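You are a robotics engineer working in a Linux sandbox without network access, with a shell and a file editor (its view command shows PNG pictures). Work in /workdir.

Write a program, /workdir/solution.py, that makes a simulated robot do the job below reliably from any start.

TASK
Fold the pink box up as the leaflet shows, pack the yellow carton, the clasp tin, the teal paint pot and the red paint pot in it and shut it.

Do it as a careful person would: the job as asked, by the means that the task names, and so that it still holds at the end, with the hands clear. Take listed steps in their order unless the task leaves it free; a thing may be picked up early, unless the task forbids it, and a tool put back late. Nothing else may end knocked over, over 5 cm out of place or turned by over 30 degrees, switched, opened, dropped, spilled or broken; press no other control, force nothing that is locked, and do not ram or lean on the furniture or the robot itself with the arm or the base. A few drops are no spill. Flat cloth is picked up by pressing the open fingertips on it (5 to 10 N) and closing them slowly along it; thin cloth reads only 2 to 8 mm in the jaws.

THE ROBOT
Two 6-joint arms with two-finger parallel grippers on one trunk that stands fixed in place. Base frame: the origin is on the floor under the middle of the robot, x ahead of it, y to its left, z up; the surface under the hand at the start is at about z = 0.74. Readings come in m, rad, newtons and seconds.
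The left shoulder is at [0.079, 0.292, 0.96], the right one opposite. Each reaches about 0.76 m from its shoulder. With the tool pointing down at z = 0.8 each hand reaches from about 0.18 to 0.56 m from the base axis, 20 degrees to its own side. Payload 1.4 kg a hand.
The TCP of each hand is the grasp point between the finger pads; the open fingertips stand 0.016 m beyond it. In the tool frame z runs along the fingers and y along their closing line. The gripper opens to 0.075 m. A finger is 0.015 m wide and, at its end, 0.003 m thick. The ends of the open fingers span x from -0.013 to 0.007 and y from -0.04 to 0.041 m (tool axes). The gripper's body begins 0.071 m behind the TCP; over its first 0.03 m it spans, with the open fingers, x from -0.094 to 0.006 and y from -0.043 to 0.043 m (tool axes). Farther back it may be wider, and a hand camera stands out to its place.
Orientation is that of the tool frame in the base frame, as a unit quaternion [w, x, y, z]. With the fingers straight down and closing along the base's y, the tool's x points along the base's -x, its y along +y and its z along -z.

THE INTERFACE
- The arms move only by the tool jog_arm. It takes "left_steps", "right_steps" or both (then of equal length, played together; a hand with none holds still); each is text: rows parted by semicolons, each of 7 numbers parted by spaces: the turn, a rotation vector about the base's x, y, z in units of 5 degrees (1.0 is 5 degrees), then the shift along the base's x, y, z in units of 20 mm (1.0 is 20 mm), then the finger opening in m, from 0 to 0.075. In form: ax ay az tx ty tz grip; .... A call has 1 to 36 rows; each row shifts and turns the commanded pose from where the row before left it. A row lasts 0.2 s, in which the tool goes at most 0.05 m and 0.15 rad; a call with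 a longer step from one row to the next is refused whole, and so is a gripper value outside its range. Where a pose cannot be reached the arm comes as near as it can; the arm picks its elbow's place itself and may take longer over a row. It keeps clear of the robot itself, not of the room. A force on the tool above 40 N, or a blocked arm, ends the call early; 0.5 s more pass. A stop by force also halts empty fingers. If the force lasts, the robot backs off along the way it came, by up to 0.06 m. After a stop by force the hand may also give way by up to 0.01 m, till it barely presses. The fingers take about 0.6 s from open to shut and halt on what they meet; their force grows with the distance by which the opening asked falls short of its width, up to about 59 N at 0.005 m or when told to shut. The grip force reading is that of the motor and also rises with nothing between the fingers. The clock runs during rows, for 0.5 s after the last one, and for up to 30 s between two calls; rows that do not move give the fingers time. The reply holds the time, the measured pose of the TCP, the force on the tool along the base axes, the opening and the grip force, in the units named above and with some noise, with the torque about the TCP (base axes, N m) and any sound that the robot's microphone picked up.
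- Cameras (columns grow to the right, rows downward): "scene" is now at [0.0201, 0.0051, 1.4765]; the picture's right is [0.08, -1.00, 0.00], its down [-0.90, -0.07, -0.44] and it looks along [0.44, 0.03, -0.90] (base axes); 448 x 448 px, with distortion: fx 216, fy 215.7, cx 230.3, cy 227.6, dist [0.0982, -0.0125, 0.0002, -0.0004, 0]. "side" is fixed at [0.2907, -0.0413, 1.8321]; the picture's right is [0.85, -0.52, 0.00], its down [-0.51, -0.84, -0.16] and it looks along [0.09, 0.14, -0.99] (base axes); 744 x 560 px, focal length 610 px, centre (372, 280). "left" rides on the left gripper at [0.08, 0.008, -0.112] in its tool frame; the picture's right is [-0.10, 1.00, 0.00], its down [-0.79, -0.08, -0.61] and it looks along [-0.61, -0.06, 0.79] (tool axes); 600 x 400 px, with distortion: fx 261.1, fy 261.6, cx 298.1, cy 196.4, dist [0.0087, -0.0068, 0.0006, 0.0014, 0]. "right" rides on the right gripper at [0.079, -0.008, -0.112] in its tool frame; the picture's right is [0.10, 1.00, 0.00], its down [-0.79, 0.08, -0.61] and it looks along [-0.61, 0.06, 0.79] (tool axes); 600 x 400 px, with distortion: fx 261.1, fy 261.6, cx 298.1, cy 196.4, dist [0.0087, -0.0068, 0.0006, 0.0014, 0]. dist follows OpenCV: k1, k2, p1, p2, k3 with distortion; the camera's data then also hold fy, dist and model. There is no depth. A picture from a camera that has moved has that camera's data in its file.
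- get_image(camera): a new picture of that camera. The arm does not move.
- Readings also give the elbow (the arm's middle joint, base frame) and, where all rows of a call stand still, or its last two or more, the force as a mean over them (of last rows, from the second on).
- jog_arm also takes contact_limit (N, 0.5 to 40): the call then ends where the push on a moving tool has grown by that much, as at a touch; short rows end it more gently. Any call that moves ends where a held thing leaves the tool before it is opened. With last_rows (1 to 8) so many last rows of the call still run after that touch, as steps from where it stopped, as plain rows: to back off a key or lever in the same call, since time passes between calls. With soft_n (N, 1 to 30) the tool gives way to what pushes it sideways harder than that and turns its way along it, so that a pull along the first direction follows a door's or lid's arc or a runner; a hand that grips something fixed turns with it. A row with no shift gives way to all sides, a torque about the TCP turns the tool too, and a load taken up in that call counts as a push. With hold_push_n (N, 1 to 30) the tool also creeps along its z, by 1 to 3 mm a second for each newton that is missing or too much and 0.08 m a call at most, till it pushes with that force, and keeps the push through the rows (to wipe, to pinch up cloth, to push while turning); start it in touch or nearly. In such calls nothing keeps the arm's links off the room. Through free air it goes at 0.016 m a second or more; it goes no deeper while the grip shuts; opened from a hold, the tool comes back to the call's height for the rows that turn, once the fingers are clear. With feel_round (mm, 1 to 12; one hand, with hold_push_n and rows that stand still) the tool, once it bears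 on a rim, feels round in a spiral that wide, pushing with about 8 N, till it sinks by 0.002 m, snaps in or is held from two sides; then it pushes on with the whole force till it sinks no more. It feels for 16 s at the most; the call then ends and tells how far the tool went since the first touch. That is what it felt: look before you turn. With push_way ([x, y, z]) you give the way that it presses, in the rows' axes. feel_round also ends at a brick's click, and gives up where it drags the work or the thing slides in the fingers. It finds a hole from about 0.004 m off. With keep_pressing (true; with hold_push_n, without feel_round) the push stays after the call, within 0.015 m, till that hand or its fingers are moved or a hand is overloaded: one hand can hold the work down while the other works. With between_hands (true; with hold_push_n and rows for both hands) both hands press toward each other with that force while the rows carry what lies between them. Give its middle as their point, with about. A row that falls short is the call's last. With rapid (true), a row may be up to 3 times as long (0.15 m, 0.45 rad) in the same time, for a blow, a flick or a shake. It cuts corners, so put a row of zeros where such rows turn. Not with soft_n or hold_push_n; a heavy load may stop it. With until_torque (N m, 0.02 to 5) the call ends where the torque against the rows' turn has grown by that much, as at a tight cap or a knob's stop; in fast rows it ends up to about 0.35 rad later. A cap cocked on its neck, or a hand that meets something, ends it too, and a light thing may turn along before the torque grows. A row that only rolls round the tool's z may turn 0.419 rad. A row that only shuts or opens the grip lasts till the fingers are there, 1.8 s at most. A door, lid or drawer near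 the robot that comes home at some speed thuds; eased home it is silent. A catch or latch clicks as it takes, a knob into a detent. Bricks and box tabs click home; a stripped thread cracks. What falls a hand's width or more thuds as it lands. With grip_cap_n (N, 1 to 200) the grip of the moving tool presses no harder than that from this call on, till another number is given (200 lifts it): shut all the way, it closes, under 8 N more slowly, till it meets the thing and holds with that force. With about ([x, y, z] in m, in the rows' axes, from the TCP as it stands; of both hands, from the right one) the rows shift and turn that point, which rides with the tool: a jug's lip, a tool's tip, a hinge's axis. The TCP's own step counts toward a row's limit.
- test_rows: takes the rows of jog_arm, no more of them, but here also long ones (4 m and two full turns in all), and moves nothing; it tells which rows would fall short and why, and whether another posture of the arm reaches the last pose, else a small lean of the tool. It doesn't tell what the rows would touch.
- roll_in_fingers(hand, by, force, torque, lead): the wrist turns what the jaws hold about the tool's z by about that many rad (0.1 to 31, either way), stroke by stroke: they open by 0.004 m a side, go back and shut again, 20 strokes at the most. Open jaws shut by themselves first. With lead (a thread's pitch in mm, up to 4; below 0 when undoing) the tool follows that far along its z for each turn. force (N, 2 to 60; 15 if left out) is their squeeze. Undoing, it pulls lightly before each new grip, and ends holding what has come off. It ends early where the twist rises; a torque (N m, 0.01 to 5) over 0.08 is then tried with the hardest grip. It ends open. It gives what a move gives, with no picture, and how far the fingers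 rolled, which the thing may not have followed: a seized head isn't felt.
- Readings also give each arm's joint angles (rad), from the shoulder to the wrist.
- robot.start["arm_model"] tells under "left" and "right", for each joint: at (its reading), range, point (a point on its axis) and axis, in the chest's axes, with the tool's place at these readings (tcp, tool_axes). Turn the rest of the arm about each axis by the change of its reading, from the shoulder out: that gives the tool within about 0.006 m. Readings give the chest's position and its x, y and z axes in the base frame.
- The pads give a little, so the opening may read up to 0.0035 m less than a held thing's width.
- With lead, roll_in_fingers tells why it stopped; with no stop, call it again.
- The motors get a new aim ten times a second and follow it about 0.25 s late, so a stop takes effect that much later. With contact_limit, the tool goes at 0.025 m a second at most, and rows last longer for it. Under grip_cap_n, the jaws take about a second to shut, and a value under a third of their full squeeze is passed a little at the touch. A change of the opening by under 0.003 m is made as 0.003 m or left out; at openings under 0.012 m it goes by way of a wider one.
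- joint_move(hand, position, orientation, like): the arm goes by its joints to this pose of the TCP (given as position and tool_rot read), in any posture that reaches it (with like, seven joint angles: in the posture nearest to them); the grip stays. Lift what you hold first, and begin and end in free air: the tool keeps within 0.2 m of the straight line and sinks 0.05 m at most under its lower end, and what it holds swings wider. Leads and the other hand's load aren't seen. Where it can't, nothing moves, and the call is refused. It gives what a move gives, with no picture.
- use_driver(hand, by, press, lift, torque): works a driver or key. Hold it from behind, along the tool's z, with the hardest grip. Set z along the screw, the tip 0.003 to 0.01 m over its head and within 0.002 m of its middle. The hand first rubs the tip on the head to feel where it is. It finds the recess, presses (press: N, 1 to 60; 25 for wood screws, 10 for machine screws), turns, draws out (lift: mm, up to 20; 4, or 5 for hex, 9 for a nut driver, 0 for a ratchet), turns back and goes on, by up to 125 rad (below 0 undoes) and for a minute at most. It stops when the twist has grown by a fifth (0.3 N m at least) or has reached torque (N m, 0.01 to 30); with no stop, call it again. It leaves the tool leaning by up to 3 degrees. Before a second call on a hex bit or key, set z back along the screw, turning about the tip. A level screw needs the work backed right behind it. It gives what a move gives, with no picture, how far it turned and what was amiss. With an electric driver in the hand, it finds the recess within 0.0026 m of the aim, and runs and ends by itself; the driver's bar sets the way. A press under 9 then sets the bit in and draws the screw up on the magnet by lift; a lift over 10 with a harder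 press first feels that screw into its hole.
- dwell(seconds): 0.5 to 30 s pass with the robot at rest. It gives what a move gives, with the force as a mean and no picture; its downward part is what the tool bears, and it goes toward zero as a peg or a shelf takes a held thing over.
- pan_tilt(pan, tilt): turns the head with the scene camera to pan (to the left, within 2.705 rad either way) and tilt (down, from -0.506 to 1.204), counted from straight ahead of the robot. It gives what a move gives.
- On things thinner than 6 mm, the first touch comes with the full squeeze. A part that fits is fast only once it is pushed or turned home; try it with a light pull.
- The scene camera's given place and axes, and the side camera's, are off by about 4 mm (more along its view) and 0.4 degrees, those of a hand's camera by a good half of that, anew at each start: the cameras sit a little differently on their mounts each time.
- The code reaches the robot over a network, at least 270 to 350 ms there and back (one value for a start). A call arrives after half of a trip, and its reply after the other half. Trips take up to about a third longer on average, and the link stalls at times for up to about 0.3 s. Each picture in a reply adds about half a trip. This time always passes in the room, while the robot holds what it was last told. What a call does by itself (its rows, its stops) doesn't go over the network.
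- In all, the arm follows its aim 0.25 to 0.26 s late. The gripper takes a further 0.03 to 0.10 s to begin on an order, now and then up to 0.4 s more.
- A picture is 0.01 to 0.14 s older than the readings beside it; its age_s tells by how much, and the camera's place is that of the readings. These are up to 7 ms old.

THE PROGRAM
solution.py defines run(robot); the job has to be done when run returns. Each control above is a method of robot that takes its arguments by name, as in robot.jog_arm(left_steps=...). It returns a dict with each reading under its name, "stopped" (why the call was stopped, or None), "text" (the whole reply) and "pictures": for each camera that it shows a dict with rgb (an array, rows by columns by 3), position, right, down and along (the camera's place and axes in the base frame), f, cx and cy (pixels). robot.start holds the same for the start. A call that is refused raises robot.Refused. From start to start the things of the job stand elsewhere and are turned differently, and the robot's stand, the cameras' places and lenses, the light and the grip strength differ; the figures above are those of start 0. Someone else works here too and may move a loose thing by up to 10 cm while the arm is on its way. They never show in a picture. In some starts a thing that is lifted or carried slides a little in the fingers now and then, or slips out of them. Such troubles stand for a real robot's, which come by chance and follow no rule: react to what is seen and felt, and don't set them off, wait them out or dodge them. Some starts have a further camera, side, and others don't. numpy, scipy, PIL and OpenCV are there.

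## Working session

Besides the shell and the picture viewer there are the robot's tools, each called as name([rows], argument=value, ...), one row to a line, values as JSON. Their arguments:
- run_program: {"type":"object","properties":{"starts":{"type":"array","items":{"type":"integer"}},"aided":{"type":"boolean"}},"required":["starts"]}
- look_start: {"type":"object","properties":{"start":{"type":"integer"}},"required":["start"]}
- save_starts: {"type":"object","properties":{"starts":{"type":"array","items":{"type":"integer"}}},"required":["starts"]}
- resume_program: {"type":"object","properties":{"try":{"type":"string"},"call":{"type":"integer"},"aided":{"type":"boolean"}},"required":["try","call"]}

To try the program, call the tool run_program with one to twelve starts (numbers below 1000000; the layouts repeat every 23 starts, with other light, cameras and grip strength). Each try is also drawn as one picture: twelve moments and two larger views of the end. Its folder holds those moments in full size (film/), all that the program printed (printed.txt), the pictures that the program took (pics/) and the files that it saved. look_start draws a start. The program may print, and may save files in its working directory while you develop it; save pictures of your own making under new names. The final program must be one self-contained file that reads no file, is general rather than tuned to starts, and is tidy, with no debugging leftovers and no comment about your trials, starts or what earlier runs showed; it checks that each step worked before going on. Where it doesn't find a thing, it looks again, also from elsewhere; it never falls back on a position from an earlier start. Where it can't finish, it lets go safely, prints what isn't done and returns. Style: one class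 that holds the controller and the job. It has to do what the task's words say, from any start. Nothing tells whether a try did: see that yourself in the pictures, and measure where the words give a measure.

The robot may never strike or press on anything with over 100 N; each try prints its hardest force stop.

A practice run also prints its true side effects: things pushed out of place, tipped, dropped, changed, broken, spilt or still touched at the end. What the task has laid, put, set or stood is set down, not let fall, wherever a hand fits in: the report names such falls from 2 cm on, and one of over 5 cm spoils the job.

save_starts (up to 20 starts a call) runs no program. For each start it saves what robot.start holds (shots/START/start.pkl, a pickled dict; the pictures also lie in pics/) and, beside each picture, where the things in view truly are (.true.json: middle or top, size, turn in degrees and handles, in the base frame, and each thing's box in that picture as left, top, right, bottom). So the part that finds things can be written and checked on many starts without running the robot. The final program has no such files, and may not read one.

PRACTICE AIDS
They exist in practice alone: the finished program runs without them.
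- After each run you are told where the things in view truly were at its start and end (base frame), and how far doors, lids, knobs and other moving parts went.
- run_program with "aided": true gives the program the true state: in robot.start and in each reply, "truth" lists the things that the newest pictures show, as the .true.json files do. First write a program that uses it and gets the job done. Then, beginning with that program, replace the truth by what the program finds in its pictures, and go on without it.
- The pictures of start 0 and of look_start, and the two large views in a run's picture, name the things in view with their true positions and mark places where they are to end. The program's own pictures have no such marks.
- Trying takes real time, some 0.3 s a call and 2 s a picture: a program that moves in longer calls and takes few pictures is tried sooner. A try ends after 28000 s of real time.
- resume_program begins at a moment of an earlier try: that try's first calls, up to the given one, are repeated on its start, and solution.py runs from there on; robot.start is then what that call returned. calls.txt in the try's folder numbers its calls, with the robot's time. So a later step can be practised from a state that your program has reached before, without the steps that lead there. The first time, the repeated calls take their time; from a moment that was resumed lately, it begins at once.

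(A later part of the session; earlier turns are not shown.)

run_program(starts=[47,50,51,56,57,60,61,62,63,64,65,67], aided=true)

```text
start 47: the program ran to its end; ended at 954 s after 487 calls; force stops 1, the hardest at 43 N; side effects: none; picture: runs/060_start47/film.png
truly, at the start (base frame, m): pink box middle [0.461, 0.035, 0.741], turned -91.0 degrees; yellow carton middle [0.366, -0.161, 0.753], turned -152.0 degrees; pink box inside top [0.462, 0.035, 0.743], turned -91.0 degrees; clasp tin middle [0.68, -0.177, 0.751], turned 92.0 degrees; teal paint pot middle [0.405, 0.264, 0.756], turned -136.0 degrees; red paint pot middle [0.564, 0.198, 0.756], turned 179.0 degrees; pink box right front ear middle [0.361, -0.072, 0.741], turned to -0.0 degrees (shut 90.0, open 0.0); green clay dish middle [0.34, 0.476, 0.751], turned -90.0 degrees; pink clay dish middle [0.34, 0.564, 0.751], turned -90.0 degrees; pink box right side middle [0.458, -0.074, 0.741], turned to 0.0 degrees (shut 90.0, open 0.0); price tag middle [0.425, 0.52, 0.765], turned -90.0 degrees; pink box inner wall middle [0.315, 0.039, 0.741], turned to 0.0 degrees (shut 90.0, open 0.0); pink box wall top middle [0.341, 0.038, 0.741], turned to -0.0 degrees (shut 90.0, open 0.0); pink box front wall middle [0.367, 0.037, 0.741], turned to -0.0 degrees (shut 90.0, open 0.0); card holder middle [0.425, 0.52, 0.747], turned -90.0 degrees; green cat key ring middle [0.33, 0.687, 0.773], turned -90.0 degrees
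truly, at the end (base frame, m): pink box middle [0.407, 0.126, 0.741], turned -179.0 degrees; yellow carton middle [0.389, 0.107, 0.756], turned -180.0 degrees; pink box inside top [0.407, 0.124, 0.743], turned -179.0 degrees; clasp tin middle [0.458, 0.107, 0.754], turned 77.0 degrees; teal paint pot middle [0.443, 0.157, 0.759], turned 135.0 degrees; red paint pot middle [0.379, 0.16, 0.759], turned 105.0 degrees; pink box right front ear middle [0.348, 0.194, 0.764], turned to 89.6 degrees (shut 90.0, open 0.0); pink box wall top middle [0.406, 0.195, 0.787], turned to 82.7 degrees (shut 90.0, open 0.0); pink box right side middle [0.32, 0.125, 0.764], turned to 89.6 degrees (shut 90.0, open 0.0); pink box right lid wing middle [0.327, 0.12, 0.767], turned to 95.8 degrees (shut 90.0, open 0.0); pink box front wall middle [0.406, 0.198, 0.764], turned to 89.4 degrees (shut 90.0, open 0.0); pink box inner wall middle [0.406, 0.191, 0.765], turned to 96.4 degrees (shut 90.0, open 0.0); pink box lid flap middle [0.406, 0.186, 0.763], turned to 84.8 degrees (shut 90.0, open 0.0); pink box lid middle [0.407, 0.119, 0.784], turned to 94.9 degrees (shut 90.0, open 0.0); pink box left front ear middle [0.464, 0.195, 0.764], turned to 89.6 degrees (shut 90.0, open 0.0); green clay dish middle [0.34, 0.476, 0.751], turned -90.0 degrees
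truly, parts that move: pink box right front ear turns from 90 (shut) to 0 (open) degrees: -0 at the start, -35.6 to 149.9 on the way, 89.6 at the end; pink box right side turns from 90 (shut) to 0 (open) degrees: 0 at the start, 0 to 148.7 on the way, 89.6 at the end; pink box inner wall turns from 90 (shut) to 0 (open) degrees: 0 at the start, 0 to 110.1 on the way, 96.4 at the end; pink box wall top turns from 90 (shut) to 0 (open) degrees: -0 at the start, -0 to 98.4 on the way, 82.7 at the end; pink box front wall turns from 90 (shut) to 0 (open) degrees: -0 at the start, -0 to 90.7 on the way, 89.4 at the end; pink box left front ear turns from 90 (shut) to 0 (open) degrees: -0 at the start, -8.4 to 150.9 on the way, 89.6 at the end; pink box left side turns from 90 (shut) to 0 (open) degrees: 0 at the start, 0 to 139.5 on the way, 89.6 at the end; pink box right back ear turns from 90 (shut) to 0 (open) degrees: 0 at the start, -35.5 to 150.8 on the way, 89.5 at the end
Trouble: an arm was stopped on its way
survey#44 clear_the_way#87 lay_blank#96 fold_sides#145 fold_ears#197 fold_front#232 fold_lid#299 pack_all#415 close#479 t954

start 50: the program ran to its end; ended at 1438 s after 709 calls; force stops 3, the hardest at 46 N; side effects: none; picture: runs/060_start50/film.png
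truly, at the start (base frame, m): pink box middle [0.548, 0.127, 0.741], turned 77.0 degrees; yellow carton middle [0.392, -0.309, 0.753], turned 87.0 degrees; pink box inside top [0.546, 0.127, 0.743], turned 77.0 degrees; clasp tin middle [0.321, -0.142, 0.751], turned -121.0 degrees; teal paint pot middle [0.286, 0.299, 0.756], turned 28.0 degrees; red paint pot middle [0.439, -0.088, 0.756], turned 172.0 degrees; pink box lid flap middle [0.287, 0.186, 0.741], turned to 0.0 degrees (shut 90.0, open 0.0); pink box lid middle [0.369, 0.167, 0.741], turned to 0.0 degrees (shut 90.0, open 0.0); pink box left lid wing middle [0.345, 0.071, 0.741], turned to 0.0 degrees (shut 90.0, open 0.0); pink box right lid wing middle [0.388, 0.264, 0.741], turned to 0.0 degrees (shut 90.0, open 0.0); pink box back wall middle [0.456, 0.148, 0.741], turned to -0.0 degrees (shut 90.0, open 0.0); pink box left back ear middle [0.433, 0.041, 0.741], turned to 0.0 degrees (shut 90.0, open 0.0); pink box right back ear middle [0.48, 0.254, 0.741], turned to 0.0 degrees (shut 90.0, open 0.0); pink box left side middle [0.524, 0.02, 0.741], turned to 0.0 degrees (shut 90.0, open 0.0); green clay dish middle [0.29, 0.426, 0.751], turned -90.0 degrees; stepped side panel middle [0.5, 0.432, 0.854], turned -90.0 degrees
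truly, at the end (base frame, m): pink box middle [0.392, -0.045, 0.741], turned 176.0 degrees; yellow carton middle [0.36, -0.042, 0.756], turned -21.0 degrees; pink box inside top [0.392, -0.046, 0.743], turned 176.0 degrees; clasp tin middle [0.434, -0.065, 0.754], turned -155.0 degrees; teal paint pot middle [0.421, -0.01, 0.759], turned -6.0 degrees; red paint pot middle [0.362, 0.001, 0.759], turned 120.0 degrees; pink box lid flap middle [0.381, -0.176, 0.901], turned to 36.1 degrees (shut 90.0, open 0.0); pink box right lid wing middle [0.304, -0.15, 0.825], turned to 99.4 degrees (shut 90.0, open 0.0); pink box lid middle [0.382, -0.172, 0.819], turned to 63.2 degrees (shut 90.0, open 0.0); green clay dish middle [0.29, 0.426, 0.751], turned -90.0 degrees; pink box right back ear middle [0.326, -0.107, 0.763], turned to 93.1 degrees (shut 90.0, open 0.0); pink box left lid wing middle [0.48, -0.18, 0.822], turned to -0.2 degrees (shut 90.0, open 0.0); pink box back wall middle [0.384, -0.138, 0.748], turned to 15.9 degrees (shut 90.0, open 0.0); price tag middle [0.375, 0.47, 0.765], turned -90.0 degrees; stepped side panel middle [0.5, 0.432, 0.854], turned -90.0 degrees; pink box right side middle [0.306, -0.038, 0.764], turned to 91.6 degrees (shut 90.0, open 0.0)
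truly, parts that move: pink box lid flap turns from 90 (shut) to 0 (open) degrees: 0 at the start, 0 to 108.4 on the way, 36.1 at the end; pink box lid turns from 90 (shut) to 0 (open) degrees: 0 at the start, -0.8 to 132.2 on the way, 63.2 at the end; pink box left lid wing turns from 90 (shut) to 0 (open) degrees: 0 at the start, -5.4 to 112.3 on the way, -0.2 at the end; pink box right lid wing turns from 90 (shut) to 0 (open) degrees: 0 at the start, -0.1 to 172 on the way, 99.4 at the end; pink box back wall turns from 90 (shut) to 0 (open) degrees: -0 at the start, -0.1 to 90.6 on the way, 15.9 at the end; pink box left back ear turns from 90 (shut) to 0 (open) degrees: 0 at the start, -31 to 155.6 on the way, 83.2 at the end; pink box right back ear turns from 90 (shut) to 0 (open) degrees: 0 at the start, -31.1 to 160.8 on the way, 93.1 at the end; pink box left side turns from 90 (shut) to 0 (open) degrees: 0 at the start, -0.1 to 147.5 on the way, 89 at the end
Trouble: the wings would not stay folded
Trouble: the wings would not stay folded
Trouble: the lid did not stay shut
Trouble: the jaws did not get round the back of the box
Trouble: the jaws did not get round the back of the box
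survey#44 clear_the_way#85 lay_blank#128 fold_sides#184 fold_ears#241 fold_front#277 fold_lid#543 pack_all#631 FAIL#709 close: Stuck('gave up') t1437

start 51: the program ran to its end; ended at 930 s after 491 calls; force stops 0; side effects: none; picture: runs/060_start51/film.png
truly, at the start (base frame, m): pink box middle [0.464, 0.082, 0.741], turned -109.0 degrees; yellow carton middle [0.5, -0.147, 0.753], turned -98.0 degrees; pink box inside top [0.466, 0.081, 0.743], turned -109.0 degrees; clasp tin middle [0.609, -0.164, 0.751], turned -147.0 degrees; teal paint pot middle [0.469, 0.329, 0.756], turned 139.0 degrees; red paint pot middle [0.483, 0.265, 0.756], turned 140.0 degrees; pink box left front ear middle [0.407, 0.216, 0.741], turned to -0.0 degrees (shut 90.0, open 0.0); folded t-shirt middle [0.45, -0.513, 0.771], turned -89.0 degrees; pink box left side middle [0.499, 0.185, 0.741], turned to 0.0 degrees (shut 90.0, open 0.0); folded t-shirt middle [0.441, -0.51, 0.75], turned -91.0 degrees; pink box inner wall middle [0.326, 0.128, 0.741], turned to 0.0 degrees (shut 90.0, open 0.0); pink box wall top middle [0.35, 0.12, 0.741], turned to -0.0 degrees (shut 90.0, open 0.0); pink box front wall middle [0.375, 0.112, 0.741], turned to -0.0 degrees (shut 90.0, open 0.0); green clay dish middle [0.34, 0.476, 0.751], turned -90.0 degrees; stepped side panel middle [0.55, 0.482, 0.854], turned -90.0 degrees; price tag middle [0.425, 0.52, 0.765], turned -90.0 degrees
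truly, at the end (base frame, m): pink box middle [0.408, 0.109, 0.741], turned -180.0 degrees; yellow carton middle [0.384, 0.089, 0.756], turned -180.0 degrees; pink box inside top [0.408, 0.107, 0.743], turned -180.0 degrees; clasp tin middle [0.454, 0.09, 0.754], turned -162.0 degrees; teal paint pot middle [0.443, 0.141, 0.759], turned 49.0 degrees; red paint pot middle [0.379, 0.14, 0.759], turned 75.0 degrees; pink box right front ear middle [0.35, 0.177, 0.764], turned to 89.6 degrees (shut 90.0, open 0.0); pink box wall top middle [0.408, 0.177, 0.787], turned to 79.7 degrees (shut 90.0, open 0.0); pink box front wall middle [0.408, 0.181, 0.764], turned to 89.5 degrees (shut 90.0, open 0.0); pink box right side middle [0.321, 0.108, 0.764], turned to 89.6 degrees (shut 90.0, open 0.0); pink box inner wall middle [0.408, 0.174, 0.766], turned to 99.2 degrees (shut 90.0, open 0.0); pink box right lid wing middle [0.329, 0.104, 0.767], turned to 98.5 degrees (shut 90.0, open 0.0); pink box lid flap middle [0.408, 0.169, 0.763], turned to 84.9 degrees (shut 90.0, open 0.0); pink box lid middle [0.408, 0.102, 0.784], turned to 94.8 degrees (shut 90.0, open 0.0); green clay dish middle [0.34, 0.476, 0.751], turned -90.0 degrees; pink box left front ear middle [0.466, 0.177, 0.764], turned to 89.6 degrees (shut 90.0, open 0.0)
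truly, parts that move: pink box left front ear turns from 90 (shut) to 0 (open) degrees: -0 at the start, -22.8 to 152.8 on the way, 89.6 at the end; pink box left side turns from 90 (shut) to 0 (open) degrees: 0 at the start, -0.1 to 144.8 on the way, 89.6 at the end; pink box inner wall turns from 90 (shut) to 0 (open) degrees: 0 at the start, 0 to 111.3 on the way, 99.2 at the end; pink box wall top turns from 90 (shut) to 0 (open) degrees: -0 at the start, -0 to 98.2 on the way, 79.7 at the end; pink box front wall turns from 90 (shut) to 0 (open) degrees: -0 at the start, -0 to 90.7 on the way, 89.5 at the end; pink box right front ear turns from 90 (shut) to 0 (open) degrees: -0 at the start, -42.2 to 150 on the way, 89.6 at the end; pink box right side turns from 90 (shut) to 0 (open) degrees: 0 at the start, 0 to 150.2 on the way, 89.6 at the end; pink box back wall turns from 90 (shut) to 0 (open) degrees: -0 at the start, -0 to 90.5 on the way, 87.4 at the end
survey#44 clear_the_way#95 lay_blank#114 fold_sides#174 fold_ears#233 fold_front#276 fold_lid#350 pack_all#459 close#483 t930

start 56: the program ran to its end; ended at 847 s after 443 calls; force stops 0; side effects: none; picture: runs/060_start56/film.png
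truly, at the start (base frame, m): pink box middle [0.364, 0.108, 0.741], turned -62.0 degrees; yellow carton middle [0.516, -0.107, 0.753], turned 5.0 degrees; pink box inside top [0.366, 0.108, 0.743], turned -62.0 degrees; clasp tin middle [0.356, -0.149, 0.751], turned 8.0 degrees; teal paint pot middle [0.207, 0.249, 0.756], turned 67.0 degrees; red paint pot middle [0.314, 0.336, 0.756], turned -92.0 degrees; pink box left side middle [0.314, 0.204, 0.741], turned to 0.0 degrees (shut 90.0, open 0.0); pink box right front ear middle [0.33, -0.034, 0.741], turned to -0.0 degrees (shut 90.0, open 0.0); pink box left back ear middle [0.396, 0.248, 0.741], turned to 0.0 degrees (shut 90.0, open 0.0); pink box inner wall middle [0.236, 0.04, 0.741], turned to 0.0 degrees (shut 90.0, open 0.0); pink box wall top middle [0.258, 0.052, 0.741], turned to -0.0 degrees (shut 90.0, open 0.0); pink box front wall middle [0.281, 0.064, 0.741], turned to -0.0 degrees (shut 90.0, open 0.0); pink box left front ear middle [0.228, 0.159, 0.741], turned to -0.0 degrees (shut 90.0, open 0.0); pink box back wall middle [0.448, 0.152, 0.741], turned to -0.0 degrees (shut 90.0, open 0.0); pink box right side middle [0.415, 0.011, 0.741], turned to 0.0 degrees (shut 90.0, open 0.0); pink box left lid wing middle [0.483, 0.282, 0.741], turned to 0.0 degrees (shut 90.0, open 0.0)
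truly, at the end (base frame, m): pink box middle [0.399, 0.111, 0.741], turned -180.0 degrees; yellow carton middle [0.378, 0.094, 0.756], turned 1.0 degrees; clasp tin middle [0.446, 0.093, 0.754], turned -22.0 degrees; teal paint pot middle [0.433, 0.144, 0.759], turned -23.0 degrees; red paint pot middle [0.37, 0.143, 0.759], turned 134.0 degrees; pink box right front ear middle [0.341, 0.179, 0.764], turned to 89.6 degrees (shut 90.0, open 0.0); pink box wall top middle [0.399, 0.18, 0.787], turned to 79.7 degrees (shut 90.0, open 0.0); pink box lid flap middle [0.399, 0.172, 0.77], turned to 87.3 degrees (shut 90.0, open 0.0); pink box right lid wing middle [0.32, 0.107, 0.771], turned to 98.6 degrees (shut 90.0, open 0.0); pink box front wall middle [0.399, 0.183, 0.764], turned to 89.5 degrees (shut 90.0, open 0.0); pink box inner wall middle [0.399, 0.176, 0.766], turned to 99.2 degrees (shut 90.0, open 0.0); pink box right side middle [0.313, 0.111, 0.764], turned to 89.3 degrees (shut 90.0, open 0.0); pink box lid middle [0.399, 0.104, 0.787], turned to 92.1 degrees (shut 90.0, open 0.0); green clay dish middle [0.24, 0.476, 0.751], turned -90.0 degrees; stepped side panel middle [0.45, 0.482, 0.854], turned -90.0 degrees; pink box left front ear middle [0.457, 0.18, 0.764], turned to 89.6 degrees (shut 90.0, open 0.0)
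truly, parts that move: pink box left side turns from 90 (shut) to 0 (open) degrees: 0 at the start, 0 to 138.7 on the way, 89.3 at the end; pink box right front ear turns from 90 (shut) to 0 (open) degrees: -0 at the start, -35.1 to 151.7 on the way, 89.6 at the end; pink box left back ear turns from 90 (shut) to 0 (open) degrees: 0 at the start, -6.7 to 154.8 on the way, 89.3 at the end; pink box inner wall turns from 90 (shut) to 0 (open) degrees: 0 at the start, 0 to 104 on the way, 99.2 at the end; pink box wall top turns from 90 (shut) to 0 (open) degrees: -0 at the start, -0 to 98.3 on the way, 79.7 at the end; pink box front wall turns from 90 (shut) to 0 (open) degrees: -0 at the start, -0 to 90.7 on the way, 89.5 at the end; pink box left front ear turns from 90 (shut) to 0 (open) degrees: -0 at the start, -6.7 to 152.6 on the way, 89.6 at the end; pink box back wall turns from 90 (shut) to 0 (open) degrees: -0 at the start, -0.5 to 90.6 on the way, 87.2 at the end
survey#44 clear_the_way#72 lay_blank#88 fold_sides#136 fold_ears#187 fold_front#231 fold_lid#303 pack_all#404 close#435 t847

start 57: the program ran to its end; ended at 935 s after 488 calls; force stops 0; side effects: none; picture: runs/060_start57/film.png
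truly, at the start (base frame, m): pink box middle [0.401, -0.045, 0.741], turned -85.0 degrees; yellow carton middle [0.39, -0.256, 0.753], turned 164.0 degrees; pink box inside top [0.402, -0.045, 0.743], turned -85.0 degrees; clasp tin middle [0.626, -0.236, 0.751], turned -83.0 degrees; teal paint pot middle [0.258, 0.203, 0.756], turned -8.0 degrees; red paint pot middle [0.453, 0.166, 0.756], turned 67.0 degrees; pink box left front ear middle [0.295, 0.056, 0.741], turned to -0.0 degrees (shut 90.0, open 0.0); pink box right front ear middle [0.313, -0.162, 0.741], turned to -0.0 degrees (shut 90.0, open 0.0); pink box right side middle [0.41, -0.154, 0.741], turned to 0.0 degrees (shut 90.0, open 0.0); pink box left side middle [0.392, 0.064, 0.741], turned to 0.0 degrees (shut 90.0, open 0.0); pink box front wall middle [0.307, -0.053, 0.741], turned to -0.0 degrees (shut 90.0, open 0.0); pink box wall top middle [0.281, -0.055, 0.741], turned to -0.0 degrees (shut 90.0, open 0.0); pink box right back ear middle [0.503, -0.146, 0.741], turned to 0.0 degrees (shut 90.0, open 0.0); pink box inner wall middle [0.255, -0.057, 0.741], turned to 0.0 degrees (shut 90.0, open 0.0); pink box left back ear middle [0.485, 0.071, 0.741], turned to 0.0 degrees (shut 90.0, open 0.0); pink box back wall middle [0.494, -0.037, 0.741], turned to -0.0 degrees (shut 90.0, open 0.0)
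truly, at the end (base frame, m): pink box middle [0.404, 0.037, 0.741], turned -179.0 degrees; yellow carton middle [0.382, 0.021, 0.756], turned -180.0 degrees; pink box inside top [0.404, 0.036, 0.743], turned -179.0 degrees; clasp tin middle [0.452, 0.02, 0.754], turned -82.0 degrees; teal paint pot middle [0.436, 0.07, 0.759], turned -22.0 degrees; red paint pot middle [0.375, 0.069, 0.759], turned -7.0 degrees; green clay dish middle [0.29, 0.376, 0.751], turned -90.0 degrees; price tag middle [0.375, 0.42, 0.765], turned -90.0 degrees; stepped side panel middle [0.5, 0.382, 0.854], turned -90.0 degrees; pink box wall top middle [0.403, 0.106, 0.787], turned to 83.3 degrees (shut 90.0, open 0.0); pink clay dish middle [0.29, 0.464, 0.751], turned -90.0 degrees; card holder middle [0.375, 0.42, 0.747], turned -90.0 degrees; pink box front wall middle [0.403, 0.109, 0.764], turned to 89.4 degrees (shut 90.0, open 0.0); pink box inner wall middle [0.403, 0.102, 0.765], turned to 95.7 degrees (shut 90.0, open 0.0); pink box lid flap middle [0.403, 0.098, 0.765], turned to 85.4 degrees (shut 90.0, open 0.0); stepped side panel middle [0.5, 0.458, 0.854], turned -90.0 degrees
truly, parts that move: pink box left front ear turns from 90 (shut) to 0 (open) degrees: -0 at the start, -26.2 to 149.8 on the way, 89.6 at the end; pink box right front ear turns from 90 (shut) to 0 (open) degrees: -0 at the start, -27.9 to 147.4 on the way, 89.6 at the end; pink box right side turns from 90 (shut) to 0 (open) degrees: 0 at the start, 0 to 146.5 on the way, 89.5 at the end; pink box left side turns from 90 (shut) to 0 (open) degrees: 0 at the start, 0 to 145.7 on the way, 89.5 at the end; pink box front wall turns from 90 (shut) to 0 (open) degrees: -0 at the start, -0 to 90.7 on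 the way, 89.4 at the end; pink box wall top turns from 90 (shut) to 0 (open) degrees: -0 at the start, -0 to 98.4 on the way, 83.3 at the end; pink box right back ear turns from 90 (shut) to 0 (open) degrees: 0 at the start, -27.9 to 153.2 on the way, 89.4 at the end; pink box inner wall turns from 90 (shut) to 0 (open) degrees: 0 at the start, 0 to 110.5 on the way, 95.7 at the end
survey#44 clear_the_way#88 lay_blank#98 fold_sides#155 fold_ears#210 fold_front#246 fold_lid#358 pack_all#450 close#480 t935

start 60: the program ran to its end; ended at 496 s after 243 calls; force stops 0; side effects: none; picture: runs/060_start60/film.png
truly, at the start (base frame, m): pink box middle [0.336, -0.003, 0.741], turned -89.0 degrees; yellow carton middle [0.476, -0.227, 0.753], turned 140.0 degrees; pink box inside top [0.338, -0.003, 0.743], turned -89.0 degrees; clasp tin middle [0.259, -0.212, 0.751], turned -5.0 degrees; teal paint pot middle [0.408, 0.18, 0.756], turned -179.0 degrees; red paint pot middle [0.369, 0.237, 0.756], turned -120.0 degrees; pink box right side middle [0.338, -0.112, 0.741], turned to 0.0 degrees (shut 90.0, open 0.0); pink box right front ear middle [0.241, -0.113, 0.741], turned to -0.0 degrees (shut 90.0, open 0.0); pink box right back ear middle [0.432, -0.11, 0.741], turned to 0.0 degrees (shut 90.0, open 0.0); pink box front wall middle [0.242, -0.004, 0.741], turned to -0.0 degrees (shut 90.0, open 0.0); pink box wall top middle [0.216, -0.004, 0.741], turned to -0.0 degrees (shut 90.0, open 0.0); pink box back wall middle [0.431, -0.001, 0.741], turned to -0.0 degrees (shut 90.0, open 0.0); pink box inner wall middle [0.191, -0.005, 0.741], turned to 0.0 degrees (shut 90.0, open 0.0); pink box left side middle [0.335, 0.107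, 0.741], turned to 0.0 degrees (shut 90.0, open 0.0); pink box left front ear middle [0.238, 0.105, 0.741], turned to -0.0 degrees (shut 90.0, open 0.0); pink box right lid wing middle [0.524, -0.099, 0.741], turned to 0.0 degrees (shut 90.0, open 0.0)
truly, at the end (base frame, m): pink box middle [0.376, -0.032, 0.741], turned -45.0 degrees; yellow carton middle [0.531, -0.331, 0.753], turned 179.0 degrees; pink box inside top [0.377, -0.031, 0.743], turned -45.0 degrees; clasp tin middle [0.214, -0.301, 0.751], turned -5.0 degrees; teal paint pot middle [0.425, 0.256, 0.756], turned -164.0 degrees; red paint pot middle [0.369, 0.237, 0.756], turned -120.0 degrees; green clay dish middle [0.24, 0.376, 0.751], turned -90.0 degrees; price tag middle [0.325, 0.42, 0.765], turned -90.0 degrees; stepped side panel middle [0.45, 0.382, 0.854], turned -90.0 degrees; pink box inner wall middle [0.272, -0.134, 0.742], turned to -0.0 degrees (shut 90.0, open 0.0); card holder middle [0.325, 0.42, 0.747], turned -90.0 degrees; pink box right front ear middle [0.369, -0.129, 0.77], turned to 80.2 degrees (shut 90.0, open 0.0); pink clay dish middle [0.24, 0.464, 0.751], turned -90.0 degrees; pink box wall top middle [0.29, -0.116, 0.742], turned to -0.0 degrees (shut 90.0, open 0.0); pink box front wall middle [0.309, -0.098, 0.742], turned to 0.1 degrees (shut 90.0, open 0.0); stepped side panel middle [0.45, 0.458, 0.854], turned -90.0 degrees
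truly, parts that move: pink box right side turns from 90 (shut) to 0 (open) degrees: 0 at the start, 0 to 147.3 on the way, 77.4 at the end; pink box right front ear turns from 90 (shut) to 0 (open) degrees: -0 at the start, -29.6 to 152.6 on the way, 80.2 at the end; pink box right back ear turns from 90 (shut) to 0 (open) degrees: 0 at the start, -29.5 to 155.3 on the way, 82.5 at the end; pink box front wall turns from 90 (shut) to 0 (open) degrees: -0 at the start, -0 to 3 on the way, 0.1 at the end; pink box wall top turns from 90 (shut) to 0 (open) degrees: -0 at the start, -0 to -0 on the way, -0 at the end; pink box back wall turns from 90 (shut) to 0 (open) degrees: -0 at the start, -0 to 14.9 on the way, 0.1 at the end; pink box inner wall turns from 90 (shut) to 0 (open) degrees: 0 at the start, 0 to 0 on the way, -0 at the end; pink box left side turns from 90 (shut) to 0 (open) degrees: 0 at the start, 0 to 148.3 on the way, 83.4 at the end
Trouble: an arm was stopped on its way
Trouble: an arm was stopped on its way
Trouble: an arm was stopped on its way
survey#44 clear_the_way#83 lay_blank#92 fold_sides#146 fold_ears#196 FAIL#243 fold_front: Stuck('gave up') t496

start 61: the program ran to its end; ended at 824 s after 427 calls; force stops 0; side effects: none; picture: runs/060_start61/film.png
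truly, at the start (base frame, m): pink box middle [0.356, 0.11, 0.741], turned -94.0 degrees; yellow carton middle [0.363, -0.108, 0.753], turned -73.0 degrees; pink box inside top [0.358, 0.11, 0.743], turned -94.0 degrees; clasp tin middle [0.483, -0.098, 0.751], turned 139.0 degrees; teal paint pot middle [0.345, 0.351, 0.756], turned -112.0 degrees; red paint pot middle [0.409, 0.407, 0.756], turned -28.0 degrees; folded t-shirt middle [0.4, -0.463, 0.771], turned -89.0 degrees; folded t-shirt middle [0.391, -0.46, 0.75], turned -91.0 degrees; pink box left front ear middle [0.266, 0.225, 0.741], turned to -0.0 degrees (shut 90.0, open 0.0); pink box left side middle [0.363, 0.219, 0.741], turned to 0.0 degrees (shut 90.0, open 0.0); pink box front wall middle [0.262, 0.116, 0.741], turned to -0.0 degrees (shut 90.0, open 0.0); pink box wall top middle [0.236, 0.118, 0.741], turned to -0.0 degrees (shut 90.0, open 0.0); pink box left back ear middle [0.456, 0.213, 0.741], turned to 0.0 degrees (shut 90.0, open 0.0); pink box inner wall middle [0.211, 0.119, 0.741], turned to -0.0 degrees (shut 90.0, open 0.0); pink box back wall middle [0.45, 0.104, 0.741], turned to -0.0 degrees (shut 90.0, open 0.0); pink box right front ear middle [0.253, 0.007, 0.741], turned to -0.0 degrees (shut 90.0, open 0.0)
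truly, at the end (base frame, m): pink box middle [0.4, 0.105, 0.741], turned 180.0 degrees; yellow carton middle [0.378, 0.088, 0.756], turned -180.0 degrees; pink box inside top [0.4, 0.104, 0.743], turned 180.0 degrees; clasp tin middle [0.45, 0.085, 0.754], turned 124.0 degrees; teal paint pot middle [0.437, 0.137, 0.759], turned 143.0 degrees; red paint pot middle [0.371, 0.137, 0.759], turned -133.0 degrees; pink box right front ear middle [0.342, 0.174, 0.764], turned to 89.6 degrees (shut 90.0, open 0.0); pink box wall top middle [0.4, 0.174, 0.787], turned to 82.5 degrees (shut 90.0, open 0.0); pink box front wall middle [0.4, 0.177, 0.764], turned to 89.4 degrees (shut 90.0, open 0.0); pink box inner wall middle [0.4, 0.17, 0.765], turned to 96.6 degrees (shut 90.0, open 0.0); pink box right side middle [0.313, 0.106, 0.764], turned to 89.3 degrees (shut 90.0, open 0.0); pink box right lid wing middle [0.32, 0.101, 0.768], turned to 98.4 degrees (shut 90.0, open 0.0); pink box lid flap middle [0.4, 0.166, 0.766], turned to 85.8 degrees (shut 90.0, open 0.0); pink box lid middle [0.4, 0.098, 0.785], turned to 93.9 degrees (shut 90.0, open 0.0); folded t-shirt middle [0.4, -0.463, 0.771], turned -89.0 degrees; pink box left front ear middle [0.459, 0.173, 0.764], turned to 89.6 degrees (shut 90.0, open 0.0)
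truly, parts that move: pink box left front ear turns from 90 (shut) to 0 (open) degrees: -0 at the start, -17.3 to 153.3 on the way, 89.6 at the end; pink box left side turns from 90 (shut) to 0 (open) degrees: 0 at the start, 0 to 142.5 on the way, 89.3 at the end; pink box front wall turns from 90 (shut) to 0 (open) degrees: -0 at the start, -0 to 90.9 on the way, 89.4 at the end; pink box wall top turns from 90 (shut) to 0 (open) degrees: -0 at the start, -0 to 98.3 on the way, 82.5 at the end; pink box left back ear turns from 90 (shut) to 0 (open) degrees: 0 at the start, -17.3 to 152.9 on the way, 89.5 at the end; pink box inner wall turns from 90 (shut) to 0 (open) degrees: -0 at the start, -0 to 107.3 on the way, 96.6 at the end; pink box back wall turns from 90 (shut) to 0 (open) degrees: -0 at the start, -0 to 90.5 on the way, 87.3 at the end; pink box right front ear turns from 90 (shut) to 0 (open) degrees: -0 at the start, -27.9 to 151.7 on the way, 89.6 at the end
survey#46 clear_the_way#72 lay_blank#81 fold_sides#137 fold_ears#191 fold_front#229 fold_lid#302 pack_all#390 close#419 t824

start 62: the program ran to its end; ended at 949 s after 502 calls; force stops 0; side effects: none; picture: runs/060_start62/film.png
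truly, at the start (base frame, m): pink box middle [0.513, 0.008, 0.741], turned 89.0 degrees; yellow carton middle [0.27, -0.183, 0.753], turned -33.0 degrees; pink box inside top [0.511, 0.008, 0.743], turned 89.0 degrees; clasp tin middle [0.379, -0.196, 0.751], turned -104.0 degrees; teal paint pot middle [0.504, 0.249, 0.756], turned -113.0 degrees; red paint pot middle [0.344, 0.213, 0.756], turned 101.0 degrees; stepped side panel middle [0.45, 0.508, 0.854], turned -90.0 degrees; price tag middle [0.325, 0.47, 0.765], turned -90.0 degrees; stepped side panel middle [0.45, 0.432, 0.854], turned -90.0 degrees; card holder middle [0.325, 0.47, 0.747], turned -90.0 degrees; blue bear key ring middle [0.29, 0.637, 0.773], turned -90.0 degrees; pink clay dish middle [0.24, 0.514, 0.751], turned -90.0 degrees; green cat key ring middle [0.23, 0.637, 0.773], turned -90.0 degrees; green clay dish middle [0.24, 0.426, 0.751], turned -90.0 degrees; panel holder middle [0.45, 0.47, 0.752], turned -90.0 degrees; folded t-shirt middle [0.35, -0.563, 0.771], turned -89.0 degrees
truly, at the end (base frame, m): pink box middle [0.398, 0.064, 0.741], turned -180.0 degrees; yellow carton middle [0.377, 0.046, 0.756], turned 0.0 degrees; pink box inside top [0.398, 0.062, 0.743], turned -180.0 degrees; clasp tin middle [0.449, 0.044, 0.754], turned -119.0 degrees; teal paint pot middle [0.433, 0.096, 0.759], turned 155.0 degrees; red paint pot middle [0.369, 0.093, 0.759], turned 27.0 degrees; pink box right front ear middle [0.34, 0.132, 0.764], turned to 89.6 degrees (shut 90.0, open 0.0); green clay dish middle [0.24, 0.426, 0.751], turned -90.0 degrees; pink box wall top middle [0.398, 0.133, 0.787], turned to 81.0 degrees (shut 90.0, open 0.0); stepped side panel middle [0.45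, 0.432, 0.854], turned -90.0 degrees; price tag middle [0.325, 0.47, 0.765], turned -90.0 degrees; pink box front wall middle [0.398, 0.136, 0.764], turned to 89.4 degrees (shut 90.0, open 0.0); pink box inner wall middle [0.398, 0.129, 0.765], turned to 98.0 degrees (shut 90.0, open 0.0); pink box lid flap middle [0.398, 0.124, 0.765], turned to 85.6 degrees (shut 90.0, open 0.0); pink box right side middle [0.312, 0.064, 0.764], turned to 89.4 degrees (shut 90.0, open 0.0); pink box right lid wing middle [0.319, 0.059, 0.768], turned to 98.3 degrees (shut 90.0, open 0.0)
truly, parts that move: pink box right lid wing turns from 90 (shut) to 0 (open) degrees: 0 at the start, -0.1 to 172 on the way, 98.3 at the end; pink box left lid wing turns from 90 (shut) to 0 (open) degrees: 0 at the start, -0.1 to 172 on the way, 97.7 at the end; pink box right back ear turns from 90 (shut) to 0 (open) degrees: 0 at the start, -26.3 to 155.4 on the way, 89.5 at the end; pink box left back ear turns from 90 (shut) to 0 (open) degrees: 0 at the start, -26.1 to 156.4 on the way, 89.5 at the end; pink box back wall turns from 90 (shut) to 0 (open) degrees: 0 at the start, -0.1 to 90.6 on the way, 87.3 at the end; pink box lid turns from 90 (shut) to 0 (open) degrees: -0 at the start, -0.7 to 94 on the way, 94 at the end; pink box right side turns from 90 (shut) to 0 (open) degrees: -0 at the start, -0 to 145.7 on the way, 89.4 at the end; pink box lid flap turns from 90 (shut) to 0 (open) degrees: 0 at the start, 0 to 115 on the way, 85.6 at the end
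survey#44 clear_the_way#100 lay_blank#147 fold_sides#204 fold_ears#263 fold_front#308 fold_lid#377 pack_all#465 close#494 t949

start 63: the program ran to its end; ended at 897 s after 458 calls; force stops 0; side effects: none; picture: runs/060_start63/film.png
truly, at the start (base frame, m): pink box middle [0.431, -0.088, 0.741], turned -88.0 degrees; yellow carton middle [0.358, -0.269, 0.753], turned 17.0 degrees; pink box inside top [0.433, -0.088, 0.743], turned -88.0 degrees; clasp tin middle [0.63, -0.296, 0.751], turned -49.0 degrees; teal paint pot middle [0.507, 0.136, 0.756], turned -34.0 degrees; red paint pot middle [0.482, 0.205, 0.756], turned 104.0 degrees; pink clay dish middle [0.34, 0.414, 0.751], turned -90.0 degrees; green cat key ring middle [0.33, 0.537, 0.773], turned -90.0 degrees; green clay dish middle [0.34, 0.326, 0.751], turned -90.0 degrees; blue bear key ring middle [0.39, 0.537, 0.773], turned -90.0 degrees; price tag middle [0.425, 0.37, 0.765], turned -90.0 degrees; card holder middle [0.425, 0.37, 0.747], turned -90.0 degrees; pink box right front ear middle [0.339, -0.201, 0.741], turned to -0.0 degrees (shut 90.0, open 0.0); pink box right side middle [0.435, -0.197, 0.741], turned to 0.0 degrees (shut 90.0, open 0.0); key ring holder middle [0.36, 0.63, 0.747], turned -90.0 degrees; pink box wall top middle [0.311, -0.093, 0.741], turned to -0.0 degrees (shut 90.0, open 0.0)
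truly, at the end (base frame, m): pink box middle [0.405, 0.034, 0.741], turned -180.0 degrees; yellow carton middle [0.388, 0.016, 0.756], turned 0.0 degrees; pink box inside top [0.405, 0.032, 0.743], turned -180.0 degrees; clasp tin middle [0.456, 0.015, 0.754], turned -48.0 degrees; teal paint pot middle [0.44, 0.065, 0.759], turned -109.0 degrees; red paint pot middle [0.374, 0.065, 0.759], turned 30.0 degrees; green clay dish middle [0.34, 0.326, 0.751], turned -90.0 degrees; pink clay dish middle [0.34, 0.414, 0.751], turned -90.0 degrees; price tag middle [0.425, 0.37, 0.765], turned -90.0 degrees; pink box right front ear middle [0.347, 0.102, 0.764], turned to 89.6 degrees (shut 90.0, open 0.0); pink box wall top middle [0.405, 0.102, 0.787], turned to 83.5 degrees (shut 90.0, open 0.0); card holder middle [0.425, 0.37, 0.747], turned -90.0 degrees; pink box front wall middle [0.405, 0.105, 0.764], turned to 89.4 degrees (shut 90.0, open 0.0); pink box inner wall middle [0.405, 0.098, 0.765], turned to 95.6 degrees (shut 90.0, open 0.0); pink box lid flap middle [0.405, 0.094, 0.765], turned to 85.4 degrees (shut 90.0, open 0.0); stepped side panel middle [0.55, 0.332, 0.854], turned -90.0 degrees
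truly, parts that move: pink box right front ear turns from 90 (shut) to 0 (open) degrees: -0 at the start, -28.5 to 155.4 on the way, 89.6 at the end; pink box right side turns from 90 (shut) to 0 (open) degrees: 0 at the start, 0 to 147 on the way, 89.5 at the end; pink box wall top turns from 90 (shut) to 0 (open) degrees: -0 at the start, -0 to 98.5 on the way, 83.5 at the end; pink box inner wall turns from 90 (shut) to 0 (open) degrees: 0 at the start, 0 to 110.7 on the way, 95.6 at the end; pink box front wall turns from 90 (shut) to 0 (open) degrees: -0 at the start, -0 to 90.8 on the way, 89.4 at the end; pink box left front ear turns from 90 (shut) to 0 (open) degrees: -0 at the start, -21.6 to 152.3 on the way, 89.6 at the end; pink box left side turns from 90 (shut) to 0 (open) degrees: 0 at the start, -0.1 to 144 on the way, 89.5 at the end; pink box back wall turns from 90 (shut) to 0 (open) degrees: -0 at the start, -0 to 90.6 on the way, 87.3 at the end
survey#44 clear_the_way#91 lay_blank#100 fold_sides#155 fold_ears#208 fold_front#246 fold_lid#319 pack_all#417 close#450 t896

start 64: the program ran to its end; ended at 616 s after 335 calls; force stops 0; side effects: none; picture: runs/060_start64/film.png
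truly, at the start (base frame, m): pink box middle [0.414, -0.018, 0.741], turned -88.0 degrees; yellow carton middle [0.413, -0.213, 0.753], turned -147.0 degrees; pink box inside top [0.415, -0.018, 0.743], turned -88.0 degrees; clasp tin middle [0.691, -0.198, 0.751], turned -95.0 degrees; teal paint pot middle [0.573, 0.161, 0.756], turned 174.0 degrees; red paint pot middle [0.39, 0.242, 0.756], turned -135.0 degrees; pink box left front ear middle [0.314, 0.088, 0.741], turned to -0.0 degrees (shut 90.0, open 0.0); pink box right front ear middle [0.32, -0.13, 0.741], turned to -0.0 degrees (shut 90.0, open 0.0); pink box right side middle [0.417, -0.127, 0.741], turned to 0.0 degrees (shut 90.0, open 0.0); pink box left side middle [0.411, 0.091, 0.741], turned to 0.0 degrees (shut 90.0, open 0.0); pink box front wall middle [0.319, -0.021, 0.741], turned to -0.0 degrees (shut 90.0, open 0.0); pink box wall top middle [0.294, -0.022, 0.741], turned to -0.0 degrees (shut 90.0, open 0.0); pink box inner wall middle [0.268, -0.023, 0.741], turned to -0.0 degrees (shut 90.0, open 0.0); pink box right back ear middle [0.511, -0.124, 0.741], turned to 0.0 degrees (shut 90.0, open 0.0); pink box left back ear middle [0.504, 0.093, 0.741], turned to 0.0 degrees (shut 90.0, open 0.0); pink box back wall middle [0.508, -0.016, 0.741], turned to -0.0 degrees (shut 90.0, open 0.0)
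truly, at the end (base frame, m): pink box middle [0.391, -0.008, 0.741], turned -48.0 degrees; yellow carton middle [0.343, -0.38, 0.753], turned -179.0 degrees; pink box inside top [0.392, -0.006, 0.743], turned -48.0 degrees; clasp tin middle [0.691, -0.198, 0.751], turned -95.0 degrees; teal paint pot middle [0.522, 0.287, 0.756], turned -172.0 degrees; red paint pot middle [0.39, 0.242, 0.756], turned -135.0 degrees; pink box left side middle [0.33, 0.059, 0.764], turned to 80.7 degrees (shut 90.0, open 0.0); pink box left back ear middle [0.4, 0.09, 0.768], turned to 79.6 degrees (shut 90.0, open 0.0); pink box left front ear middle [0.294, -0.011, 0.768], turned to 79.2 degrees (shut 90.0, open 0.0); pink box back wall middle [0.46, 0.056, 0.742], turned to 0.6 degrees (shut 90.0, open 0.0); pink box inner wall middle [0.32, -0.072, 0.788], turned to 54.6 degrees (shut 90.0, open 0.0); pink box front wall middle [0.324, -0.069, 0.754], turned to 32.1 degrees (shut 90.0, open 0.0); pink box left lid wing middle [0.461, 0.191, 0.742], turned to 1.1 degrees (shut 90.0, open 0.0); pink box right back ear middle [0.489, -0.009, 0.769], turned to 82.2 degrees (shut 90.0, open 0.0); pink box wall top middle [0.309, -0.082, 0.769], turned to 47.3 degrees (shut 90.0, open 0.0); pink box lid middle [0.526, 0.116, 0.742], turned to -0.7 degrees (shut 90.0, open 0.0)
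truly, parts that move: pink box left front ear turns from 90 (shut) to 0 (open) degrees: -0 at the start, -20.6 to 150.1 on the way, 79.2 at the end; pink box right front ear turns from 90 (shut) to 0 (open) degrees: -0 at the start, -32.5 to 150.9 on the way, 65.4 at the end; pink box right side turns from 90 (shut) to 0 (open) degrees: 0 at the start, 0 to 147.9 on the way, 76.4 at the end; pink box left side turns from 90 (shut) to 0 (open) degrees: 0 at the start, 0 to 143.4 on the way, 80.7 at the end; pink box front wall turns from 90 (shut) to 0 (open) degrees: -0 at the start, -0 to 91.2 on the way, 32.1 at the end; pink box wall top turns from 90 (shut) to 0 (open) degrees: -0 at the start, -0 to 98.4 on the way, 47.3 at the end; pink box inner wall turns from 90 (shut) to 0 (open) degrees: -0 at the start, -0 to 108.4 on the way, 54.6 at the end; pink box right back ear turns from 90 (shut) to 0 (open) degrees: 0 at the start, -32.4 to 154.3 on the way, 82.2 at the end
Trouble: an arm was stopped on its way
Trouble: an arm was stopped on its way
Trouble: an arm was stopped on its way
survey#44 clear_the_way#74 lay_blank#83 fold_sides#133 fold_ears#181 FAIL#335 fold_front: Stuck('gave up') t616

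start 65: the program ran to its end; ended at 1305 s after 680 calls; force stops 0; side effects: none; picture: runs/060_start65/film.png
truly, at the start (base frame, m): pink box middle [0.346, 0.019, 0.741], turned -67.0 degrees; yellow carton middle [0.33, -0.341, 0.753], turned 138.0 degrees; pink box inside top [0.348, 0.02, 0.743], turned -67.0 degrees; clasp tin middle [0.259, -0.2, 0.751], turned -175.0 degrees; teal paint pot middle [0.304, 0.242, 0.756], turned 37.0 degrees; red paint pot middle [0.416, 0.271, 0.756], turned 64.0 degrees; pink box right front ear middle [0.299, -0.119, 0.741], turned to -0.0 degrees (shut 90.0, open 0.0); pink box left back ear middle [0.391, 0.156, 0.741], turned to 0.0 degrees (shut 90.0, open 0.0); pink box left side middle [0.304, 0.12, 0.741], turned to 0.0 degrees (shut 90.0, open 0.0); pink box right side middle [0.388, -0.081, 0.741], turned to 0.0 degrees (shut 90.0, open 0.0); pink box front wall middle [0.259, -0.017, 0.741], turned to -0.0 degrees (shut 90.0, open 0.0); pink box wall top middle [0.235, -0.027, 0.741], turned to -0.0 degrees (shut 90.0, open 0.0); pink box inner wall middle [0.212, -0.037, 0.741], turned to 0.0 degrees (shut 90.0, open 0.0); pink box left lid wing middle [0.48, 0.182, 0.741], turned to 0.0 degrees (shut 90.0, open 0.0); stepped side panel middle [0.45, 0.382, 0.854], turned -90.0 degrees; pink box back wall middle [0.433, 0.056, 0.741], turned to -0.0 degrees (shut 90.0, open 0.0)
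truly, at the end (base frame, m): pink box middle [0.405, 0.027, 0.741], turned 180.0 degrees; yellow carton middle [0.38, 0.009, 0.756], turned -180.0 degrees; pink box inside top [0.405, 0.026, 0.743], turned 180.0 degrees; clasp tin middle [0.448, 0.007, 0.754], turned 95.0 degrees; teal paint pot middle [0.436, 0.058, 0.759], turned -9.0 degrees; red paint pot middle [0.374, 0.058, 0.759], turned -26.0 degrees; green clay dish middle [0.24, 0.376, 0.751], turned -90.0 degrees; stepped side panel middle [0.45, 0.382, 0.854], turned -90.0 degrees; price tag middle [0.325, 0.42, 0.765], turned -90.0 degrees; card holder middle [0.325, 0.42, 0.747], turned -90.0 degrees; pink clay dish middle [0.24, 0.464, 0.751], turned -90.0 degrees; stepped side panel middle [0.45, 0.458, 0.854], turned -90.0 degrees; pink box right front ear middle [0.347, 0.096, 0.764], turned to 89.6 degrees (shut 90.0, open 0.0); pink box wall top middle [0.405, 0.096, 0.787], turned to 80.6 degrees (shut 90.0, open 0.0); pink box front wall middle [0.405, 0.099, 0.764], turned to 89.4 degrees (shut 90.0, open 0.0); pink box inner wall middle [0.405, 0.092, 0.765], turned to 98.3 degrees (shut 90.0, open 0.0)
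truly, parts that move: pink box right front ear turns from 90 (shut) to 0 (open) degrees: -0 at the start, -29.7 to 148.3 on the way, 89.6 at the end; pink box left back ear turns from 90 (shut) to 0 (open) degrees: 0 at the start, -26.3 to 156.1 on the way, 89.4 at the end; pink box left side turns from 90 (shut) to 0 (open) degrees: 0 at the start, 0 to 145.8 on the way, 89.7 at the end; pink box right side turns from 90 (shut) to 0 (open) degrees: 0 at the start, -0.1 to 147.2 on the way, 89.6 at the end; pink box front wall turns from 90 (shut) to 0 (open) degrees: -0 at the start, -0 to 90.7 on the way, 89.4 at the end; pink box wall top turns from 90 (shut) to 0 (open) degrees: -0 at the start, -0 to 97.9 on the way, 80.6 at the end; pink box inner wall turns from 90 (shut) to 0 (open) degrees: 0 at the start, 0 to 110.8 on the way, 98.3 at the end; pink box left lid wing turns from 90 (shut) to 0 (open) degrees: 0 at the start, -0.1 to 172 on the way, 97.9 at the end
Trouble: the clasp tin could not be put into the box
Trouble: the clasp tin could not be put into the box
survey#44 clear_the_way#59 lay_blank#80 fold_sides#131 fold_ears#184 fold_front#228 fold_lid#296 pack_all#647 close#672 t1305

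start 67: the program ran to its end; ended at 147 s after 84 calls; force stops 0; side effects: none; picture: runs/060_start67/film.png
truly, at the start (base frame, m): pink box middle [0.36, -0.1, 0.741], turned -54.0 degrees; yellow carton middle [0.644, -0.253, 0.753], turned 62.0 degrees; pink box inside top [0.361, -0.099, 0.743], turned -54.0 degrees; clasp tin middle [0.316, -0.311, 0.751], turned 44.0 degrees; teal paint pot middle [0.26, 0.159, 0.756], turned -152.0 degrees; red paint pot middle [0.509, 0.193, 0.756], turned 75.0 degrees; pink box right front ear middle [0.346, -0.246, 0.741], turned to -0.0 degrees (shut 90.0, open 0.0); pink box front wall middle [0.284, -0.156, 0.741], turned to -0.0 degrees (shut 90.0, open 0.0); pink box wall top middle [0.263, -0.171, 0.741], turned to -0.0 degrees (shut 90.0, open 0.0); pink box inner wall middle [0.243, -0.187, 0.741], turned to -0.0 degrees (shut 90.0, open 0.0); pink box right side middle [0.425, -0.189, 0.741], turned to 0.0 degrees (shut 90.0, open 0.0); pink box left side middle [0.296, -0.012, 0.741], turned to 0.0 degrees (shut 90.0, open 0.0); pink box left back ear middle [0.371, 0.043, 0.741], turned to 0.0 degrees (shut 90.0, open 0.0); pink box left front ear middle [0.218, -0.07, 0.741], turned to -0.0 degrees (shut 90.0, open 0.0); pink box right back ear middle [0.5, -0.133, 0.741], turned to 0.0 degrees (shut 90.0, open 0.0); pink box back wall middle [0.436, -0.045, 0.741], turned to -0.0 degrees (shut 90.0, open 0.0)
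truly, at the end (base frame, m): pink box middle [0.36, -0.1, 0.741], turned -54.0 degrees; yellow carton middle [0.644, -0.253, 0.753], turned 62.0 degrees; pink box inside top [0.361, -0.099, 0.743], turned -54.0 degrees; clasp tin middle [0.316, -0.311, 0.751], turned 44.0 degrees; teal paint pot middle [0.26, 0.159, 0.756], turned -152.0 degrees; red paint pot middle [0.503, 0.248, 0.756], turned 91.0 degrees; pink box inner wall middle [0.243, -0.187, 0.741], turned to -0.0 degrees (shut 90.0, open 0.0); green clay dish middle [0.29, 0.376, 0.751], turned -90.0 degrees; pink box right front ear middle [0.346, -0.246, 0.741], turned to -0.0 degrees (shut 90.0, open 0.0); pink box wall top middle [0.263, -0.171, 0.741], turned to -0.0 degrees (shut 90.0, open 0.0); pink box front wall middle [0.284, -0.156, 0.741], turned to -0.0 degrees (shut 90.0, open 0.0); price tag middle [0.375, 0.42, 0.765], turned -90.0 degrees; stepped side panel middle [0.5, 0.382, 0.854], turned -90.0 degrees; pink clay dish middle [0.29, 0.464, 0.751], turned -90.0 degrees; card holder middle [0.375, 0.42, 0.747], turned -90.0 degrees; pink box right side middle [0.425, -0.189, 0.741], turned to 0.0 degrees (shut 90.0, open 0.0)
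truly, parts that move: pink box right front ear turns from 90 (shut) to 0 (open) degrees: -0 at the start, -0 to -0 on the way, -0 at the end; pink box front wall turns from 90 (shut) to 0 (open) degrees: -0 at the start, -0 to -0 on the way, -0 at the end; pink box wall top turns from 90 (shut) to 0 (open) degrees: -0 at the start, -0 to -0 on the way, -0 at the end; pink box inner wall turns from 90 (shut) to 0 (open) degrees: -0 at the start, -0 to -0 on the way, -0 at the end; pink box right side turns from 90 (shut) to 0 (open) degrees: 0 at the start, 0 to 0 on the way, 0 at the end; pink box left side turns from 90 (shut) to 0 (open) degrees: 0 at the start, 0 to 0 on the way, 0 at the end; pink box left back ear turns from 90 (shut) to 0 (open) degrees: 0 at the start, 0 to 0 on the way, 0 at the end; pink box left front ear turns from 90 (shut) to 0 (open) degrees: -0 at the start, -0 to -0 on the way, -0 at the end
Trouble: the table could not be cleared for the box
Trouble: the table could not be cleared for the box
Trouble: the table could not be cleared for the box
survey#44 FAIL#84 clear_the_way: Stuck('gave up') t147
```

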